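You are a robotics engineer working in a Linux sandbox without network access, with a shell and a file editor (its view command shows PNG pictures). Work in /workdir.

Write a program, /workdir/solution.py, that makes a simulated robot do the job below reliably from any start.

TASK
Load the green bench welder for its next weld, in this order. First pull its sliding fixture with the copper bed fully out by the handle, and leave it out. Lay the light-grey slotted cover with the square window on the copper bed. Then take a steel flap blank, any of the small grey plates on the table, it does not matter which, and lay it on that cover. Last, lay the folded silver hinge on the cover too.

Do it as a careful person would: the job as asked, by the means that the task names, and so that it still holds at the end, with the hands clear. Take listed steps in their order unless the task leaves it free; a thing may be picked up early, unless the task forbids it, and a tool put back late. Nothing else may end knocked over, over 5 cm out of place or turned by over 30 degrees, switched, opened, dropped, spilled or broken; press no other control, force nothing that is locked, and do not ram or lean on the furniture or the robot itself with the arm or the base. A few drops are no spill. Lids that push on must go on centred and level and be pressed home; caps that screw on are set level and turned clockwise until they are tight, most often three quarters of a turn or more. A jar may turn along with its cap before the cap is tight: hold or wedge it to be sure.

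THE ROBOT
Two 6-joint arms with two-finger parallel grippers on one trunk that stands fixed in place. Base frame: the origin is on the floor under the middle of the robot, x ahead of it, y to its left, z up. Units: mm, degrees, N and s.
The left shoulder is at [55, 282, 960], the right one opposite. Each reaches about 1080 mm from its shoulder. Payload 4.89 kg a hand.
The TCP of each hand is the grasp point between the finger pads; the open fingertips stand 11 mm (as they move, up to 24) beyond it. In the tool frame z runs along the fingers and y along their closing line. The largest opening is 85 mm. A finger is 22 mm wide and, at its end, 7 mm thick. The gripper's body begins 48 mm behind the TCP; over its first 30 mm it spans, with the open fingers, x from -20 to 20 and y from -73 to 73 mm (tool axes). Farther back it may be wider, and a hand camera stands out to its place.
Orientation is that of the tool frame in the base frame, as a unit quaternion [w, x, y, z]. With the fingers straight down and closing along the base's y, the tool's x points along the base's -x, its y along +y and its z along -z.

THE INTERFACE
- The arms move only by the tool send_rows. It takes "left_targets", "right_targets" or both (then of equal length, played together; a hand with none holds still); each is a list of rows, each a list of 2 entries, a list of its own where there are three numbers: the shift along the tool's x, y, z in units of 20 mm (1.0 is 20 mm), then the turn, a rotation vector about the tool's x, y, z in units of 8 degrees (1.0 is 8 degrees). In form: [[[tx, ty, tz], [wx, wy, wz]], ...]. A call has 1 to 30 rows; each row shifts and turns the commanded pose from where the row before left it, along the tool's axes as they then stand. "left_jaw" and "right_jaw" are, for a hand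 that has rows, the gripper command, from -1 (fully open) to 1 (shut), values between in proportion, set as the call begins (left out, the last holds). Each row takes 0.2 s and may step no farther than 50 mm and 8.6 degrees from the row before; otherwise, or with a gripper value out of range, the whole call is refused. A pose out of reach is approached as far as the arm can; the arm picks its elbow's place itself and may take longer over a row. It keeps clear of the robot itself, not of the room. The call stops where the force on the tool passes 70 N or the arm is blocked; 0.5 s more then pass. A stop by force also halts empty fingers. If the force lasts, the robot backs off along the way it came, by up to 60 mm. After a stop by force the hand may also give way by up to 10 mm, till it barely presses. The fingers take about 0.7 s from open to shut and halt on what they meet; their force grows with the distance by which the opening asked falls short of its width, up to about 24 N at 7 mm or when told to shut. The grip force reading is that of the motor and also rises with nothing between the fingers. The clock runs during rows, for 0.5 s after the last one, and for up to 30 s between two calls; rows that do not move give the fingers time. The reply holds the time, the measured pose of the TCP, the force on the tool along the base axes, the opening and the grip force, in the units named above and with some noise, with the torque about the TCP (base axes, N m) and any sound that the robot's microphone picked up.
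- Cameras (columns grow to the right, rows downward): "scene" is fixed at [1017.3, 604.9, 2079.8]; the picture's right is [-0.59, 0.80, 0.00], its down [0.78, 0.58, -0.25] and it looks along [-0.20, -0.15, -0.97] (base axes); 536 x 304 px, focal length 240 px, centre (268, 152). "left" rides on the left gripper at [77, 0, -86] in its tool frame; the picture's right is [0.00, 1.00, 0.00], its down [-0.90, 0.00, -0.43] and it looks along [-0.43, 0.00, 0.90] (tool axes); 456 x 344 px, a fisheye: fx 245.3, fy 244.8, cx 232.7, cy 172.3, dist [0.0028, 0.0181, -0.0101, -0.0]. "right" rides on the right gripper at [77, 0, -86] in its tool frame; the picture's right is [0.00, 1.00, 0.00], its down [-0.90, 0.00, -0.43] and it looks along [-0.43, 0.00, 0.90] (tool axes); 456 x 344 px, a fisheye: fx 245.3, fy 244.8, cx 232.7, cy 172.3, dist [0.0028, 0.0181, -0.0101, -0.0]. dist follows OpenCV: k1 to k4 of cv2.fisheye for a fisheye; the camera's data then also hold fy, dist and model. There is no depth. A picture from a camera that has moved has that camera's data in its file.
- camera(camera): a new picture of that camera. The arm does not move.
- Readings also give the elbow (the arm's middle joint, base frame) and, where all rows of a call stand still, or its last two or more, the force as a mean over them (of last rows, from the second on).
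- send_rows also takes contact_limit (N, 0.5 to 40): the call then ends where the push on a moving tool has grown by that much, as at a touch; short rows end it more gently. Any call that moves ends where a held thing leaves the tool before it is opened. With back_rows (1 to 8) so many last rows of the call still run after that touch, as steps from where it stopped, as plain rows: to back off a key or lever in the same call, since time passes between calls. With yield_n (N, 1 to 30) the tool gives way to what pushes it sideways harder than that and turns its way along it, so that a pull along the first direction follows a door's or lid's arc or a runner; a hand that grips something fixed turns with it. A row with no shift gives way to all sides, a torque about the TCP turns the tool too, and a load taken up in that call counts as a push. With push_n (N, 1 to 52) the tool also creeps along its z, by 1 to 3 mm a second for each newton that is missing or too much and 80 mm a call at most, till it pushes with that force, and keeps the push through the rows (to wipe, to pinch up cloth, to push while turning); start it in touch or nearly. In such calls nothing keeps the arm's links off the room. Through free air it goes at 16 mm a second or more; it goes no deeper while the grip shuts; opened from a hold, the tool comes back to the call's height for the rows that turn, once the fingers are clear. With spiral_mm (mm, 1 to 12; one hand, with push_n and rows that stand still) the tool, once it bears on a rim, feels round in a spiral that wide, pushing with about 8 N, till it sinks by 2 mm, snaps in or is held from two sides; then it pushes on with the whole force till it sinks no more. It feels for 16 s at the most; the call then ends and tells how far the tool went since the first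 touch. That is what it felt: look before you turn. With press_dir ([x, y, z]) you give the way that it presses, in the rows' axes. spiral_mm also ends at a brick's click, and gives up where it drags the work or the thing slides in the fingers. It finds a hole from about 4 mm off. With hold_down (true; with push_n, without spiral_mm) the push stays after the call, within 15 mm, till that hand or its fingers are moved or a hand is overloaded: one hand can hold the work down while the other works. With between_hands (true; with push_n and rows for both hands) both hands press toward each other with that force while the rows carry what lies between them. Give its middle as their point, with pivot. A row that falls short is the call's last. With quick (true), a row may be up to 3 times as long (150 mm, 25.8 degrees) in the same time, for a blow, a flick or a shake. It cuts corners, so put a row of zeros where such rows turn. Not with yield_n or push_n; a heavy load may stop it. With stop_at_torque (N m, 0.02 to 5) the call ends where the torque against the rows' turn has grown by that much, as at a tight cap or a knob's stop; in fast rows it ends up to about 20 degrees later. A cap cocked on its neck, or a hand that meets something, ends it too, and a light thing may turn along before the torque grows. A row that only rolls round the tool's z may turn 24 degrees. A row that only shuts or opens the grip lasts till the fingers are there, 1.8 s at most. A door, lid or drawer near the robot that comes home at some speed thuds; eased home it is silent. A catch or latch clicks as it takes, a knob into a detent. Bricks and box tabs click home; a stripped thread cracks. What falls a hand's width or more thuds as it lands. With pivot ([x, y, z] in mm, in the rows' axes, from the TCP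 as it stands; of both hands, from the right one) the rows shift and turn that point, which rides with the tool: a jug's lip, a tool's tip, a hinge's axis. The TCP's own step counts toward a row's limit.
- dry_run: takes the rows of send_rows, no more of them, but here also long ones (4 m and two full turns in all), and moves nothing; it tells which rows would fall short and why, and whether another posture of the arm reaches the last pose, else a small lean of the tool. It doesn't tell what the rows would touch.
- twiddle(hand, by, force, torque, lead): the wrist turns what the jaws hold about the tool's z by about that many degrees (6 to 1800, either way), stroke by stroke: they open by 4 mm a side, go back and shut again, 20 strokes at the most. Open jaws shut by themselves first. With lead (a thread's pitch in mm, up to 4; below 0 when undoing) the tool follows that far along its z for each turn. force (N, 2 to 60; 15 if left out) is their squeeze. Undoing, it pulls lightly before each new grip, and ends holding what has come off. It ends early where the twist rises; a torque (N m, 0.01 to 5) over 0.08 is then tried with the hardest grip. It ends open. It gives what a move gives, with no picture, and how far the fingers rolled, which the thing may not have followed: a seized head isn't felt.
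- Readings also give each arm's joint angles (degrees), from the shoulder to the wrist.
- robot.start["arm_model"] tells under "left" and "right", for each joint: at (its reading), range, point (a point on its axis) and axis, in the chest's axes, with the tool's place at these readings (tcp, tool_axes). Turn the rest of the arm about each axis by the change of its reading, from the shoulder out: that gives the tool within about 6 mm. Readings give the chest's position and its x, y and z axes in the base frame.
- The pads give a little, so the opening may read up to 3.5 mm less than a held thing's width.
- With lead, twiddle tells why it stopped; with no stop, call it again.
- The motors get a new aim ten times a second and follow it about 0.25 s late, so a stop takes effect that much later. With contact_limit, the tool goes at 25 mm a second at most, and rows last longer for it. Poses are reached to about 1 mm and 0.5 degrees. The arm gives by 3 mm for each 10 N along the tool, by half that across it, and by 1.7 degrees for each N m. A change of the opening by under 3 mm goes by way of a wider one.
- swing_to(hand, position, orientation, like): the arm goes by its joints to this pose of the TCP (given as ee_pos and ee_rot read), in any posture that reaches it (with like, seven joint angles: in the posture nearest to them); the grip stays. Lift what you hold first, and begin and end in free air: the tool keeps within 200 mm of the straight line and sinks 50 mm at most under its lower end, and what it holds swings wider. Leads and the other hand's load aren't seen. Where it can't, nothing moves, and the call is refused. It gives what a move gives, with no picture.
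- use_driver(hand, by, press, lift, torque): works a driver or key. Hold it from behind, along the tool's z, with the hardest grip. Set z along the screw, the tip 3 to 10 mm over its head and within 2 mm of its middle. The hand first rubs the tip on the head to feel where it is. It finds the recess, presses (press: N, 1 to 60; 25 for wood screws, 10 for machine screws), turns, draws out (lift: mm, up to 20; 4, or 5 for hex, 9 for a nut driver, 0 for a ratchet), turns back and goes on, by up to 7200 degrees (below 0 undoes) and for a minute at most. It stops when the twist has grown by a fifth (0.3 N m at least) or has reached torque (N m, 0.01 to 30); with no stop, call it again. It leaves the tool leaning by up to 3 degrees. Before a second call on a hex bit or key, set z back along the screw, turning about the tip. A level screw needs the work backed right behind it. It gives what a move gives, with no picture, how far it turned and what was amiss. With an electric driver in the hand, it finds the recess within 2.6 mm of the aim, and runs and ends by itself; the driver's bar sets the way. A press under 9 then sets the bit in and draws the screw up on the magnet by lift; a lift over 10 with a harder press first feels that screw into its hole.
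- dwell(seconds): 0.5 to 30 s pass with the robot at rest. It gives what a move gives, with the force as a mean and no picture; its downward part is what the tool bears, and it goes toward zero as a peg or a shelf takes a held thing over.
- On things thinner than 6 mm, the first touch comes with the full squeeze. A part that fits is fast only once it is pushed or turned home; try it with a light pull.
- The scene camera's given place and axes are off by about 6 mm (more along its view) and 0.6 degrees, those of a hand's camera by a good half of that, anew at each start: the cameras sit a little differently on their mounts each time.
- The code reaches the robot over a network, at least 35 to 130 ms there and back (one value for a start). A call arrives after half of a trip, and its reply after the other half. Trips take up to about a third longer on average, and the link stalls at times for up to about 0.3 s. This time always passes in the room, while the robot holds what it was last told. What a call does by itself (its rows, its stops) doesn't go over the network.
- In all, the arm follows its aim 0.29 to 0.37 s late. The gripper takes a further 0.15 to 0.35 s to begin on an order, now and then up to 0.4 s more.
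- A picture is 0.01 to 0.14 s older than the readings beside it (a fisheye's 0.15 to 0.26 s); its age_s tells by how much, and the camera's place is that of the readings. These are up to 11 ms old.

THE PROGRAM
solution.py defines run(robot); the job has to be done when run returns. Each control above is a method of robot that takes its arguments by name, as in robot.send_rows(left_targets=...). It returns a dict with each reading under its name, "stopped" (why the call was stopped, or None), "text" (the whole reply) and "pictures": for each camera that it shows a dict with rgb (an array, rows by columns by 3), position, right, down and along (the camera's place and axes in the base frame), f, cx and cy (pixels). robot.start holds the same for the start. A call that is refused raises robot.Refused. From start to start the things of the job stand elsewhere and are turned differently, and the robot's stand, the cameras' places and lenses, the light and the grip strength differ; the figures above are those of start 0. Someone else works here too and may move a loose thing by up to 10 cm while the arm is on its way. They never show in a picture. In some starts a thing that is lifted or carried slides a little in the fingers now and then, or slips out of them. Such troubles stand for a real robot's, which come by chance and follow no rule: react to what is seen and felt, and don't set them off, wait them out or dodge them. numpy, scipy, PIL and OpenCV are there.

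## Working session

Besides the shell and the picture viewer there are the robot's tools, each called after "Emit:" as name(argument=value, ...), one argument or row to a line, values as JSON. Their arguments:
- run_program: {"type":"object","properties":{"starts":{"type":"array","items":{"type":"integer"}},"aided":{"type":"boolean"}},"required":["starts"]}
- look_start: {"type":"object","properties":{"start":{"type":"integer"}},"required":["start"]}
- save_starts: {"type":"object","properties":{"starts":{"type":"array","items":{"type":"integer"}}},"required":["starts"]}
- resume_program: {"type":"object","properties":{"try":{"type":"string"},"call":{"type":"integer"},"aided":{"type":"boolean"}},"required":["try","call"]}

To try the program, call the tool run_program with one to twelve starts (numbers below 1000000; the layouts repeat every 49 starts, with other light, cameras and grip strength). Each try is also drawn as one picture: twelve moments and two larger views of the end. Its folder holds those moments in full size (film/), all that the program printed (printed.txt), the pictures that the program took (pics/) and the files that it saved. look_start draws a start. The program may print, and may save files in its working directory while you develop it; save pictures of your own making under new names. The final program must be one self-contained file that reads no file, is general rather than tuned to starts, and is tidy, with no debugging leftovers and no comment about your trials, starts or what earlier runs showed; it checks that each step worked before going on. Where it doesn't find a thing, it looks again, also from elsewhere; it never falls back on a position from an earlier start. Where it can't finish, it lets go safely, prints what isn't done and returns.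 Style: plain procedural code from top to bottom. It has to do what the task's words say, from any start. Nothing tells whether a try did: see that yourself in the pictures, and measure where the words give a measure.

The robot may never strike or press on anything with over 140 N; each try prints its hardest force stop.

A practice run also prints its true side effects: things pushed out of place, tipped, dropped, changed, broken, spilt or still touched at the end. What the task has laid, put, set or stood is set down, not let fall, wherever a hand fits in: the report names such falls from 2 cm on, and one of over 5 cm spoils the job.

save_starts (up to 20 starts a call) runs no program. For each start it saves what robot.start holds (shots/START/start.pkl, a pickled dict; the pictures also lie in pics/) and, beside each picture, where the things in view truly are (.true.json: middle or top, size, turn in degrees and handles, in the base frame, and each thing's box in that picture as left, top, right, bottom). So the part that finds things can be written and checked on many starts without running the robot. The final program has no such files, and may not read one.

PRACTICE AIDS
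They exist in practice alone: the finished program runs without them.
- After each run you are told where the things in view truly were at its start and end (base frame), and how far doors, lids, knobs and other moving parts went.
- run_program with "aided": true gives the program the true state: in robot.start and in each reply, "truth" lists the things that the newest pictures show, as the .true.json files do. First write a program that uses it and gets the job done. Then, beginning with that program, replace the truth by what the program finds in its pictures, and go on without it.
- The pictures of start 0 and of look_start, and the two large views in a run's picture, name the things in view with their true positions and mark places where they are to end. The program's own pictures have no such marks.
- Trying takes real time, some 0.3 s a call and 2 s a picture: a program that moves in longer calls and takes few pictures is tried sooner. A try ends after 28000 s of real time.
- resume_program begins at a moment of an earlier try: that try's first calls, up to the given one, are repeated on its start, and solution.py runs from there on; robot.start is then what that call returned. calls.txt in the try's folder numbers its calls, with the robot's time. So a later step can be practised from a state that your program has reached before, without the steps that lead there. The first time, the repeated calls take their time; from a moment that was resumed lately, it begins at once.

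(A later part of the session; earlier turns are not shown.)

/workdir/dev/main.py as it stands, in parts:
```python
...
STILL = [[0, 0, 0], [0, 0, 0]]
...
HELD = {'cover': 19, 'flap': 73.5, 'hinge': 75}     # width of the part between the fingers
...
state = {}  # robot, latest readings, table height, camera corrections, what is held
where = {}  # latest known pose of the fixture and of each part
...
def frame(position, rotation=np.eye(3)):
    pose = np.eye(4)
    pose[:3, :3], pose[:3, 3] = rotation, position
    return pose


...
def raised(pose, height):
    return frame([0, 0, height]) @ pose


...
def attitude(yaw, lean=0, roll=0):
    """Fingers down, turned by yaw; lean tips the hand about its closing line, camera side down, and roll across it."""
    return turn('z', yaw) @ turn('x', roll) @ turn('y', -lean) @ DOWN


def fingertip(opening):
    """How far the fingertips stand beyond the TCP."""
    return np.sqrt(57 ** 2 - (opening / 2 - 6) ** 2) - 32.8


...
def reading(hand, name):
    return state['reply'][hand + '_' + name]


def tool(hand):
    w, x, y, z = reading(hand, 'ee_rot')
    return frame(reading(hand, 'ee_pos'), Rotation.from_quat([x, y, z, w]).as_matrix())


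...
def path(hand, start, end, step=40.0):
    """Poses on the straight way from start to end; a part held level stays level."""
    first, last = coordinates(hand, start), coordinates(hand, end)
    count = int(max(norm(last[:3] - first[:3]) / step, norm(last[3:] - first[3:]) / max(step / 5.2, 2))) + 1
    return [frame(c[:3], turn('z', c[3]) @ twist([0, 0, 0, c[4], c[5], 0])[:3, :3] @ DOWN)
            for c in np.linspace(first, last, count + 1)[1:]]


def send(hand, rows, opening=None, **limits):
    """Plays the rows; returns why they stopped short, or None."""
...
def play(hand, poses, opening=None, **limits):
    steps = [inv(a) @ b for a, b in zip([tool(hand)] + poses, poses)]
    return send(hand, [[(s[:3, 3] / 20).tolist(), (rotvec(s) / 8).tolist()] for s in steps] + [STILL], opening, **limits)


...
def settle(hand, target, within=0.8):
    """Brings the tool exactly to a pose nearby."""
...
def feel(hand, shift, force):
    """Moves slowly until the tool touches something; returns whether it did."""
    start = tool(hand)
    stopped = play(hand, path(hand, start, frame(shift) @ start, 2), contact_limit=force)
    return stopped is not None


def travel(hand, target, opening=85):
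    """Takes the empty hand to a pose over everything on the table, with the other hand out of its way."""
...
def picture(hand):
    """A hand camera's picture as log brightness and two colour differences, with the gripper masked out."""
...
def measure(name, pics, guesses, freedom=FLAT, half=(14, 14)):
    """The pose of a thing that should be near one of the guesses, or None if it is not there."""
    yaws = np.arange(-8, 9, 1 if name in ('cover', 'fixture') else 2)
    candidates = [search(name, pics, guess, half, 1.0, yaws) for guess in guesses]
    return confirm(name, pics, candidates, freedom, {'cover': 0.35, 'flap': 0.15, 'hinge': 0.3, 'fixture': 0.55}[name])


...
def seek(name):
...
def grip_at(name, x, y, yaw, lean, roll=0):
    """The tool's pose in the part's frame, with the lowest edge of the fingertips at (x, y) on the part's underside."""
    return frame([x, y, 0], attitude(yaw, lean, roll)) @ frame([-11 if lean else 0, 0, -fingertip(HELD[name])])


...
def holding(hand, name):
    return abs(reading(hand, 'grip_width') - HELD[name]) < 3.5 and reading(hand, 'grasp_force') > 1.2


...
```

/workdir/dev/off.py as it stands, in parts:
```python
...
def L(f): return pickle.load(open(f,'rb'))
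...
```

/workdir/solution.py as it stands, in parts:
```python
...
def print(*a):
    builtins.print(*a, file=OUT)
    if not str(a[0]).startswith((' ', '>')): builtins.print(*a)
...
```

```bash
cd /workdir && for s in 1 2 4 7 8; do echo "== $s"; awk '/load:flap/{f=1} /still_in/{f=0} f' runs/012_start$s/trace.txt | grep -v '^> \(view\|take\|load\|carry\|lay\)\|plan ' | sed 's/  */ /g; s/tilt \[-\?0. -\?0.\]//; s/right stop: //' | cut -c1-150 | awk -v s=$s '(s==4||s==8)||/ w 7/'; done
```

```text
== 1
 #112 None p [723.6, -269.2, 769.1] F [-0.5, 0.4, 7.4] w 72.4 g 26.0
 #118 TOUCH p [971.5, -134.7, 812.5] F [0.5, -0.4, 0.4] w 73.5 g 2.9
 #133 None p [642.2, 21.2, 768.1] F [-4.0, -1.3, 9.1] w 75.1 g 13.0
 #139 TOUCH p [921.3, -133.9, 812.0] F [-0.3, 0.0, 1.8] w 75.1 g 12.9
== 2
 #132 TOUCH p [974.7, -133.3, 812.4] F [0.0, 0.5, 0.5] w 73.7 g 3.4
 #147 None p [719.9, 13.5, 768.0] F [-1.9, -0.7, 8.3] w 74.9 g 12.6
 #153 TOUCH p [923.7, -133.9, 812.1] F [0.5, -0.1, 1.1] w 74.9 g 12.2
== 4
 fit flap #109 [ 719.61 -269.97 750.17] yaw 0.21 tilt [ 0. -0.] OK match 0.70 TRUE [720.0, -270.0, 751.0] 0.0 0
 fit flap #111 [ 719.46 -270.25 750.17] yaw -0.59  OK match 0.67 TRUE [720.0, -270.0, 751.0] 0.0 0
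 #115 TOUCH p [724.4, -270.9, 766.4] F [-1.1, -0.1, 1.0] w 80.5 g 0.5
 #116 stopped in row 4 (right hand): the held thing left the tool; the commanded pose is now the measured one p [724.3, -270.8, 769.5] F [-0.2, 0.5, 1
Trying again: the fingers missed the flap
 #118 None p [725.1, -270.2, 778.5] F [0.1, -0.5, -1.3] w 82.6 g 0.0
> seek:flap #119 t=225
 fit flap #121 [ 721.42 -272.87 750.17] yaw -0.28  OK match 0.57 TRUE [720.0, -273.0, 751.0] 0.0 0
 fit flap #123 [ 719.88 -272.65 750.17] yaw 0.04 tilt [ 0. -0.] OK match 0.70 TRUE [720.0, -273.0, 751.0] 0.0 0
 fit flap #125 [ 720.31 -272.46 750.17] yaw -0.03 tilt [ 0. -0.] OK match 0.68 TRUE [720.0, -273.0, 751.0] 0.0 0
 #129 TOUCH p [723.1, -273.1, 766.4] F [0.1, 1.3, 1.0] w 80.6 g 0.1
 #130 stopped in row 4 (right hand): the held thing left the tool; the commanded pose is now the measured one p [724.1, -272.8, 769.3] F [0.3, 0.5, 1.
Trying again: the fingers missed the flap
 #132 None p [723.8, -273.1, 778.6] F [-0.9, -0.1, -0.5] w 81.8 g 0.1
> seek:flap #133 t=245
 fit flap #135 [ 721.61 -274.95 750.17] yaw -0.47  OK match 0.60 TRUE [721.0, -275.0, 751.0] 0.0 0
 fit flap #137 [ 720.89 -275.03 750.17] yaw 0.09 tilt [ 0. -0.] OK match 0.70 TRUE [721.0, -275.0, 751.0] 0.0 0
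 fit flap #139 [ 720.54 -274.77 750.17] yaw -0.17 tilt [ 0. -0.] OK match 0.69 TRUE [721.0, -275.0, 751.0] 0.0 0
 #143 TOUCH p [725.0, -274.6, 766.0] F [-0.4, 0.4, 0.2] w 80.7 g 0.2
 #144 None p [724.6, -274.9, 768.5] F [-1.1, -0.1, 5.0] w 73.5 g 4.9
 fit flap #146 [ 720.55 -275. 764.87] yaw -0.47 tilt [0.01 0.02] OK match 0.57 TRUE [721.0, -275.0, 765.0] 0.0 0
 #147 stopped in row 15 (right hand): the held thing left the tool; the commanded pose is now the measured one p [922.1, -160.9, 830.6] F [-0.7, 1.0, 
Trying again: stopped in row 15 (right hand): the held thing left the tool; the commanded pose is now the measured one
 #149 None p [922.5, -161.2, 837.7] F [0.8, 0.0, 0.2] w 83.0 g 0.1
> seek:flap #150 t=270
 fit flap #154 [ 903.67 -171.06 794.08] yaw -0.12 tilt [ 0.37 -1.2 ] OK match 0.35 TRUE [904.0, -171.0, 795.0] 0.0 0
 fit flap #156 [ 903.67 -171.11 794.22] yaw 0.21 tilt [ 0. -0.] OK match 0.66 TRUE [904.0, -171.0, 795.0] 0.0 0
 fit flap #158 [ 903.84 -171.19 794.22] yaw 0.22 tilt [ 0. -0.] OK match 0.63 TRUE [904.0, -171.0, 795.0] 0.0 0
 #160 TOUCH p [908.1, -170.2, 808.4] F [0.2, -0.1, 0.4] w 85.4 g 0.1
 #161 None p [908.9, -169.2, 812.2] F [-0.6, 1.4, 5.1] w 73.8 g 5.6
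 fit flap #163 [ 906.4 -171.12 806.22] yaw 0.84 tilt [ 0.16 -0.19] OK match 0.57 TRUE [907.0, -171.0, 807.0] 0.0 0
 fit flap #166 [ 967.07 -134.6 805.17] yaw 0.13 tilt [-0.51 -0.2 ] OK match 0.38 TRUE [968.0, -135.0, 805.0] 0.0 0
 #167 TOUCH p [970.1, -133.9, 812.6] F [-0.7, -0.8, 1.8] w 73.8 g 4.7
 #168 None p [970.1, -133.8, 812.6] F [-0.1, -0.7, 0.4] w 82.0 g 0.1
 fit flap #173 [ 966.71 -134.07 794.13] yaw -0.95  OK match 0.35 TRUE [967.0, -134.0, 795.0] 0.0 0
 fit hinge #175 [762.25 11.67 750.17] yaw -114.51  OK match 0.94 TRUE [762.0, 11.0, 753.0] -115.0 0
 fit hinge #177 [762.4 11.97 750.17] yaw -114.79  OK match 0.84 TRUE [762.0, 11.0, 753.0] -115.0 0
 #181 TOUCH p [764.0, 15.4, 764.3] F [-0.1, -0.1, 1.9] w 85.1 g 0.2
 #182 None p [763.7, 14.6, 768.2] F [-2.3, -0.7, 7.0] w 74.9 g 15.2
 fit hinge #184 [760.99 10.22 762.81] yaw -114.77 tilt [ 0.56 -0.07] OK match 0.76 TRUE [762.0, 11.0, 765.0] -115.0 0
 fit hinge #187 [ 917.74 -133.84 804.46] yaw -179.97 tilt [-1.86 -0.32] OK match 0.60 TRUE [919.0, -134.0, 806.0] 180.0 2
 #188 TOUCH p [922.1, -134.1, 812.8] F [0.3, 0.4, 0.5] w 74.9 g 14.4
 #189 None p [922.1, -134.1, 812.8] F [0.2, 0.6, -0.2] w 85.4 g 0.0
 fit hinge #194 [ 917.48 -134.46 794.13] yaw 179.19  OK match 0.76 TRUE [918.0, -134.0, 797.0] 180.0 0
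== 7
 #129 TOUCH p [672.7, -214.8, 766.7] F [-0.3, 0.8, 3.2] w 79.3 g 0.5
 #141 TOUCH p [673.5, -213.2, 766.3] F [0.2, 0.0, 0.9] w 79.9 g 0.4
 #142 None p [673.1, -213.2, 768.2] F [-1.4, -0.2, 5.8] w 73.8 g 4.6
 #154 TOUCH p [923.8, -84.9, 812.7] F [0.3, -0.3, -0.1] w 73.8 g 3.6
 #167 None p [623.0, -73.9, 767.7] F [-4.1, -1.0, 9.6] w 74.5 g 15.7
 #173 TOUCH p [871.5, -84.8, 812.2] F [-0.4, 1.0, -0.4] w 74.5 g 15.3
== 8
 fit flap #110 [ 719.71 -170.14 749.72] yaw 0.13 tilt [ 0. -0.] OK match 0.71 TRUE [720.0, -170.0, 751.0] 0.0 0
 fit flap #112 [ 720.39 -170.21 749.72] yaw -0.15 tilt [ 0. -0.] OK match 0.69 TRUE [720.0, -170.0, 751.0] 0.0 0
 #115 TOUCH p [724.1, -169.7, 766.3] F [-0.9, -0.3, 1.1] w 80.5 g 0.5
 #116 None p [723.7, -169.8, 768.4] F [-0.8, -0.9, 4.7] w 73.7 g 3.1
 fit flap #118 [ 719.64 -170.9 763.15] yaw -0.08 tilt [-0.44 0.09] OK match 0.55 TRUE [719.0, -170.0, 764.0] 0.0 0
 #119 stopped in row 17 (right hand): the held thing left the tool; the commanded pose is now the measured one p [962.8, -38.7, 831.0] F [-0.4, 0.2, 0
Trying again: stopped in row 17 (right hand): the held thing left the tool; the commanded pose is now the measured one
 #121 None p [962.5, -38.9, 840.1] F [0.0, -0.3, -0.2] w 82.5 g 0.1
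> seek:flap #122 t=237
 fit flap #126 [951.41 -40.68 793.38] yaw 90.52 tilt [ 0.55 -0.22] OK match 0.46 TRUE [948.0, -45.0, 795.0] 1.0 0
 fit flap #130 [951.07 -48.85 793.76] yaw 91.05  OK match 0.26 TRUE [948.0, -45.0, 795.0] 1.0 0
 fit hinge #132 [691.08 -27.74 749.72] yaw 74.92  OK match 0.82 TRUE [691.0, -28.0, 753.0] 75.0 0
 fit hinge #134 [690.75 -28.2 749.72] yaw 74.63  OK match 0.78 TRUE [691.0, -28.0, 753.0] 75.0 0
 #138 TOUCH p [688.9, -30.0, 765.1] F [-0.6, -0.2, 0.4] w 83.3 g 3.2
 #139 None p [689.1, -28.8, 768.0] F [-2.9, 1.1, 10.0] w 75.0 g 10.4
 fit hinge #141 [689.02 -29.15 762.83] yaw 74.47 tilt [-0.74 -0.06] OK match 0.60 TRUE [689.0, -29.0, 765.0] 75.0 0
 fit hinge #144 [918.79 49.87 804.45] yaw -179.69 tilt [ 0.42 -0.13] OK match 0.69 TRUE [920.0, 50.0, 806.0] -179.0 0
 #145 TOUCH p [921.2, 49.5, 812.0] F [0.0, -0.6, 1.5] w 75.0 g 10.1
 #146 None p [921.2, 49.5, 812.1] F [0.3, -0.9, -0.2] w 85.6 g 0.0
 fit hinge #151 [920.06 49.7 793.76] yaw -179.35  OK match 0.82 TRUE [920.0, 49.0, 797.0] -179.0 0
```

```bash
cd /workdir && grep -n "" runs/012_start4/calls.txt | sed -n 106,112p | cut -c1-150; grep ' #1[13][06] ' runs/012_start4/trace.txt | sed 's/.*one p/p/'; grep 'stopped in row 4' runs/012_start7/trace.txt | sed 's/.*one p/p/'; for s in 1 2 4 7 8 9; do grep -m1 ' w \(9\|10\)\.' runs/012_start$s/trace.txt; done
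cat > dev/mkexp.py <<'EOF'
# usage: mkexp.py RUN expfile  -> solution.py = main + state of that run + experiment
from off import *
g=L('runs/%s/log.pkl'%sys.argv[1]); W=g['LOG'][int(sys.argv[3]) if len(sys.argv)>3 else -1]['where']
pre='''
np.set_printoptions(precision=2, suppress=True, linewidth=170)
def setup(robot):
    state.update({'robot': robot, 'reply': robot.start, 'chest': np.array([0,0,960.]), 'table': %r, 'correction': {k: np.array(v) for k,v in %r.items()}, 'held': None, 'lost': set(), 'in order': []})
    where.update({k: np.array(v) for k,v in %r.items()})
'''%(float(g['table']),{k:v.tolist() for k,v in g['corr'].items()},{k:v.tolist() for k,v in W.items()})
open('solution.py','w').write(open('dev/main.py').read()+pre+open(sys.argv[2]).read())
EOF
cat > dev/e7.py <<'EOF'
def trial(lean, extra, squeeze, opening=80):
    hand='right'; grip=grip_at('flap',0,0,0,lean)
    travel(hand, raised(where['flap'] @ grip, 25), opening)
    p=measure('flap',[picture(hand)],[where['flap']])
    if p is None: seek('flap'); return 'lost'
    where['flap']=p; target=p@grip
    settle(hand, raised(target,8)); feel(hand,[0,0,-17],4); z0=tool(hand)[2,3]
    if extra: play(hand,[raised(tool(hand),-extra)])
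    f0=reading(hand,'force')[2]
    s=send(hand,[STILL]*4,squeeze)
    o='dz%.1f F%.0f/%.0f w%.1f g%.0f'%(tool(hand)[2,3]-z0,f0,reading(hand,'force')[2],reading(hand,'grip_width'),reading(hand,'grasp_force'))
    s=s or play(hand,path(hand,tool(hand),raised(tool(hand),16),4))
    if s or not holding(hand,'flap'):
        play(hand,[raised(tool(hand),10)]); send(hand,[STILL]*3,opening); return o+' MISS'
    o+=' > w%.1f g%.1f'%(reading(hand,'grip_width'),reading(hand,'grasp_force'))
    t=tool(hand); s=play(hand,[frame(d)@t for d in ([0,0,20],[0,0,0],[30,0,0],[-15,0,0],[0,30,0],[0,-15,0],[0,0,0])])
    if s or not holding(hand,'flap'):
        send(hand,[STILL]*3,opening); return o+' FELL'
    feel(hand,[0,0,-25],3); send(hand,[STILL]*3,opening); play(hand,[raised(tool(hand),10)])
    return o+' ok'
def run(robot):
    setup(robot); where['flap']=frame([720,-270,state['table']])
    for v in VARIANTS:
        print(v,' | '.join(trial(*v) for _ in range(3)))
VARIANTS=[(25,0,71.7),(25,1.5,71.7),(25,3,71.7),(25,5,71.7),(25,3,70),(25,5,68),(12,3,71.7),(35,3,71.7),(0,3,71.7)]
EOF
python3 dev/mkexp.py 012_start4 dev/e7.py
```

```text
106:106 206.5 s send_rows
107:107 206.5 s camera
108:108 210.4 s send_rows
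109:109 210.4 s camera
110:110 212.4 s send_rows
111:111 212.4 s camera
112:112 213.6 s send_rows
p [724.3, -270.8, 769.5] F [-0.2, 0.5, 1.4] w 71.3 g 0.6
p [724.1, -272.8, 769.3] F [0.3, 0.5, 1.4] w 72.4 g 0.4
p [673.0, -220.1, 769.5] F [-0.2, 0.2, 2.6] w 71.4 g 0.1
p [672.7, -214.5, 768.9] F [0.3, -0.4, 1.9] w 72.7 g 0.2
   #56 right stop: None p [942.5, -89.3, 788.5] F [0.7, 0.0, -0.1] w 9.9 g 29.0
   #56 right stop: None p [942.1, -89.8, 788.7] F [2.5, -1.2, 2.1] w 9.7 g 43.0
   #56 right stop: None p [941.5, -91.0, 790.0] F [2.5, 0.4, 1.3] w 10.0 g 39.3
   #54 right stop: None p [893.0, -39.1, 788.3] F [0.7, 0.8, 0.9] w 10.0 g 41.1
   #54 right stop: None p [943.3, 8.9, 787.7] F [1.4, -0.2, 2.9] w 9.7 g 37.1
   #54 right stop: None p [943.1, -40.5, 787.9] F [0.7, -0.5, 0.5] w 10.1 g 36.8
```

Emit:
resume_program(
  try="012_start4",
  call=108,
  aided=true,
)

```text
start 4: the program ran to its end; ended at 642 s after 298 calls; force stops 0; side effects: none; picture: runs/013_start4/film.png
truly, at the start (base frame, mm): welding shuttle middle [1057.0, -90.0, 778.0], slid to 0.0 (shut 0.0, open 105.0); slotted vent cover middle [809.0, 358.0, 754.0], turned -140.0 degrees; welding nest top [1060.0, -90.0, 786.0], turned -90.0 degrees; steel flap blank middle [720.0, -270.0, 751.0], turned 0.0 degrees; butt hinge middle [762.0, 11.0, 753.0], turned -115.0 degrees; steel flap blank middle [1066.0, 869.0, 756.0], turned -64.0 degrees; steel flap blank middle [1165.0, 815.0, 758.0], turned -33.0 degrees; steel flap blank middle [1123.0, 707.0, 760.0], turned -71.0 degrees; steel flap blank middle [1141.0, 726.0, 761.0], turned -66.0 degrees; steel flap blank middle [1142.0, 641.0, 757.0], turned -112.0 degrees; steel flap blank middle [1146.0, 647.0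, 757.0], turned -106.0 degrees; steel flap blank middle [1154.0, 664.0, 759.0], turned -107.0 degrees; steel flap blank middle [1162.0, 680.0, 759.0], turned -90.0 degrees; steel flap blank middle [1173.0, 693.0, 758.0], turned -90.0 degrees; steel flap blank middle [1180.0, 708.0, 758.0], turned -109.0 degrees; steel flap blank middle [1180.0, 722.0, 759.0], turned -109.0 degrees
truly, at the end (base frame, mm): welding shuttle middle [952.0, -90.0, 778.0], slid to 105.0 (shut 0.0, open 105.0); slotted vent cover middle [953.0, -91.0, 790.0], turned 180.0 degrees; welding nest top [955.0, -90.0, 786.0], turned -90.0 degrees; steel flap blank middle [722.0, -266.0, 751.0], turned -1.0 degrees; butt hinge middle [762.0, 11.0, 753.0], turned -115.0 degrees; steel flap blank middle [1165.0, 815.0, 758.0], turned -33.0 degrees; steel flap blank middle [1141.0, 726.0, 761.0], turned -66.0 degrees; steel flap blank middle [1146.0, 647.0, 757.0], turned -106.0 degrees; steel flap blank middle [1154.0, 664.0, 759.0], turned -107.0 degrees; steel flap blank middle [1162.0, 680.0, 759.0], turned -90.0 degrees; steel flap blank middle [1173.0, 693.0, 758.0], turned -90.0 degrees; steel flap blank middle [1180.0, 708.0, 758.0], turned -109.0 degrees; steel flap blank middle [1180.0, 722.0, 759.0], turned -109.0 degrees; steel flap blank middle [1196.0, 741.0, 759.0], turned -112.0 degrees; steel flap blank middle [1065.0, 667.0, 765.0], turned -43.0 degrees; steel flap blank middle [1002.0, 838.0, 761.0], turned -44.0 degrees
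truly, parts that move: welding shuttle slides from 0 (shut) to 105 (open) mm: 0 at the start, 0 to 105 on the way, 105 at the end
(25, 0, 71.7) dz2.1 F1/4 w73.6 g5 > w73.2 g3.6 ok | dz2.3 F1/5 w74.0 g5 > w74.0 g3.9 FELL | dz2.3 F1/4 w73.5 g5 > w73.5 g3.7 ok
(25, 1.5, 71.7) dz3.5 F4/14 w69.7 g25 MISS | dz2.7 F5/8 w72.8 g2 MISS | dz2.0 F4/9 w73.5 g5 > w73.5 g4.1 FELL
(25, 3, 71.7) dz2.1 F7/12 w73.6 g7 > w73.6 g4.9 ok | dz2.1 F6/11 w73.8 g5 > w73.8 g3.7 FELL | dz2.2 F5/14 w73.9 g8 > w73.2 g5.7 ok
(25, 5, 71.7) dz2.8 F12/2 w73.5 g9 MISS | dz2.1 F8/14 w73.3 g8 > w73.0 g5.5 ok | dz2.5 F13/14 w73.3 g8 > w73.3 g4.5 ok
(25, 3, 70) dz2.5 F6/12 w73.0 g13 > w73.0 g11.9 FELL | dz2.1 F6/12 w73.1 g13 > w73.1 g11.3 ok | dz2.4 F6/12 w73.2 g14 > w72.7 g13.0 ok
(25, 5, 68) dz2.6 F9/17 w73.0 g21 > w72.6 g19.0 FELL | dz3.4 F10/17 w70.5 g9 MISS | dz3.7 F12/17 w70.5 g12 MISS
(12, 3, 71.7) dz2.4 F8/3 w73.3 g5 MISS | dz2.5 F9/14 w74.0 g6 > w73.1 g4.0 ok | dz2.5 F6/11 w73.1 g4 > w73.1 g3.6 ok
(35, 3, 71.7) dz2.2 F4/3 w72.8 g1 MISS | dz2.0 F5/12 w73.6 g8 > w73.3 g5.2 ok | dz2.0 F8/12 w73.8 g8 > w73.8 g6.5 ok
(0, 3, 71.7) dz2.7 F7/11 w73.0 g5 MISS | dz2.7 F6/14 w72.4 g5 MISS | dz2.6 F6/13 w72.8 g5 MISS
```

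```bash
cd /workdir && wc -l dev/e?.py; grep -n "flap" dev/e[1-6].py | cut -c1-220 | head -40; for d in runs/00[2-8]*; do echo == $d; grep -i "flap\|lean" $d/printed.txt | head -14 | cut -c1-160; done
```

```text
   20 dev/e1.py
   25 dev/e2.py
   55 dev/e3.py
   23 dev/e4.py
   27 dev/e5.py
   32 dev/e6.py
   25 dev/e7.py
  207 total
dev/e1.py:7:    snap(h,'flap')
dev/e4.py:7:    for name,w0,w,lean,pre in [('steel flap blank',80,74,0,0),('steel flap blank',80,74,25,0),('steel flap blank',80,74,25,1.5),('steel flap blank',80,74,32,0),('butt hinge',34,22,30,0),('butt hinge',34,22,30
dev/e5.py:7:            if name=='steel flap blank' and t['centre'][1]>500: continue
dev/e5.py:11:    h='right'; F='steel flap blank'; G='butt hinge'
dev/e6.py:14:            if t['name']=='steel flap blank' and t['centre'][1]>500: continue
dev/e6.py:28:    view(h,'flap',T['steel flap blank']['centre'],ori(0),90)
== runs/002_start1
== runs/004_start0
[{'name': 'welding shuttle', 'centre': [1057.0, 10.0, 778.0], 'handles': [[950.0, 10.0, 777.0]], 'moves': 'slides', 'axis': [-1.0, 0.0, 0.0], 'now': 0.0, 'shut_
== runs/005_start0
{'stopped': None, 'text': 'right hand would fall short: row 1 (row 1: joint 3 at its end (1 is at the shoulder); short by 18.0 mm and 0.0 degrees; no clear post
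{'stopped': None, 'text': 'every row is in reach', 'every row is in reach': '', 'truth': [{'name': 'welding shuttle', 'centre': [1057.0, 10.0, 778.0], 'handles'
== runs/006_start19
== runs/007_start19
===== steel flap blank 0 0
   TRUE {'name': 'steel flap blank', 'centre': [770.0, -220.0, 751.0], 'size': [66.0, 74.0, 1.0], 'yaw': 0.0, 'tilt': 0, 'foot_top_z': [750.0, 751.0]}
   TRUE {'name': 'steel flap blank', 'centre': [770.0, -219.0, 750.0], 'size': [66.0, 74.0, 1.0], 'yaw': 0.0, 'tilt': 0, 'foot_top_z': [750.0, 751.0]}
   TRUE {'name': 'steel flap blank', 'centre': [768.0, -219.0, 751.0], 'size': [66.0, 74.0, 1.0], 'yaw': 0.0, 'tilt': 0, 'foot_top_z': [750.0, 751.0]}
   TRUE {'name': 'steel flap blank', 'centre': [768.0, -219.0, 751.0], 'size': [66.0, 74.0, 1.0], 'yaw': 0.0, 'tilt': 0, 'foot_top_z': [750.0, 751.0]}
   TRUE {'name': 'steel flap blank', 'centre': [768.0, -219.0, 751.0], 'size': [66.0, 74.0, 1.0], 'yaw': 0.0, 'tilt': 0, 'foot_top_z': [750.0, 751.0]}
   TRUE {'name': 'steel flap blank', 'centre': [768.0, -219.0, 751.0], 'size': [66.0, 74.0, 1.0], 'yaw': 0.0, 'tilt': 0, 'foot_top_z': [750.0, 751.0]}
===== steel flap blank 25 0
   TRUE {'name': 'steel flap blank', 'centre': [768.0, -219.0, 751.0], 'size': [66.0, 74.0, 1.0], 'yaw': 0.0, 'tilt': 0, 'foot_top_z': [750.0, 751.0]}
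   TRUE {'name': 'steel flap blank', 'centre': [768.0, -219.0, 751.0], 'size': [66.0, 74.0, 1.0], 'yaw': 0.0, 'tilt': 0, 'foot_top_z': [750.0, 751.0]}
   TRUE {'name': 'steel flap blank', 'centre': [768.0, -224.0, 751.0], 'size': [66.0, 74.0, 1.0], 'yaw': -1.0, 'tilt': 0, 'foot_top_z': [750.0, 751.0]}
   TRUE {'name': 'steel flap blank', 'centre': [768.0, -223.0, 751.0], 'size': [66.0, 74.0, 1.0], 'yaw': -1.0, 'tilt': 0, 'foot_top_z': [750.0, 751.0]}
   TRUE {'name': 'steel flap blank', 'centre': [768.0, -224.0, 751.0], 'size': [66.0, 74.0, 1.0], 'yaw': -1.0, 'tilt': 0, 'foot_top_z': [750.0, 751.0]}
   TRUE {'name': 'steel flap blank', 'centre': [768.0, -223.0, 751.0], 'size': [66.0, 74.0, 1.0], 'yaw': -1.0, 'tilt': 0, 'foot_top_z': [750.0, 751.0]}
== runs/008_start7
===== steel flap blank 0 72.5 0
===== steel flap blank 0 71 0
===== steel flap blank 25 72.5 0
===== steel flap blank 25 71 0
===== steel flap blank 25 72.5 -1grep: runs/002_start1/printed.txt: No such file or directory
```

```bash
cd /workdir && grep -n "load:flap" runs/012_start7/trace.txt | head -1
cat > dev/e7.py <<'EOF'
def trial(W, lean, extra, squeeze, pre):
    hand='right'; HELD['flap']=W-0.5; opening=W+6
    yaw=0 if W==74 else 90
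    grip=frame([0,0,0],attitude(yaw,lean))@frame([-11*np.sign(lean),0,-fingertip(W-.5)])
    travel(hand, raised(where['flap'] @ grip, 25), opening)
    p=measure('flap',[picture(hand)],[where['flap']])
    if p is None: seek('flap'); return 'lost'
    where['flap']=p; target=p@grip
    settle(hand, raised(target,8))
    feel(hand,[0,0,-17],4); z0=tool(hand)[2,3]
    if extra: play(hand,[raised(tool(hand),-extra)])
    if pre: send(hand,[STILL]*2,W+pre)
    s=send(hand,[STILL]*4,W+squeeze)
    o='F%.0f w%.1f g%.0f'%(reading(hand,'force')[2],reading(hand,'grip_width')-W,reading(hand,'grasp_force'))
    s=s or play(hand,path(hand,tool(hand),raised(tool(hand),16),4))
    if s or not holding(hand,'flap'):
        play(hand,[raised(tool(hand),10)]); send(hand,[STILL]*3,opening); return o+' MISS'
    t=tool(hand); s=play(hand,[frame(d)@t for d in ([0,0,20],[0,0,0],[30,0,0],[-15,0,0],[0,30,0],[0,-15,0],[0,0,0])])
    if s or not holding(hand,'flap'):
        send(hand,[STILL]*3,opening); return o+' FELL'
    feel(hand,[0,0,-25],3); send(hand,[STILL]*3,opening); play(hand,[raised(tool(hand),10)])
    return o+' ok'
def run(robot):
    setup(robot); where['flap']=frame([670,-220,state['table']])
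    for v in VARIANTS:
        print(v,' | '.join(trial(*v) for _ in range(5)))
VARIANTS=[(74,25,0,-2.3,0),(74,25,0,-2.1,1),(74,25,2,-2.1,1),(74,25,0,-1.3,1.8),(74,-40,1,-2.1,1),(66,25,0,-2.3,0),(66,25,2,-2.3,0),(66,25,0,-2.1,1),(66,25,2,-2.1,1),(66,25,2,-4,0),(66,0,2,-2.1,1)]
EOF
python3 dev/mkexp.py 012_start7 dev/e7.py
```

```text
50:> load:flap #109 t=213
```

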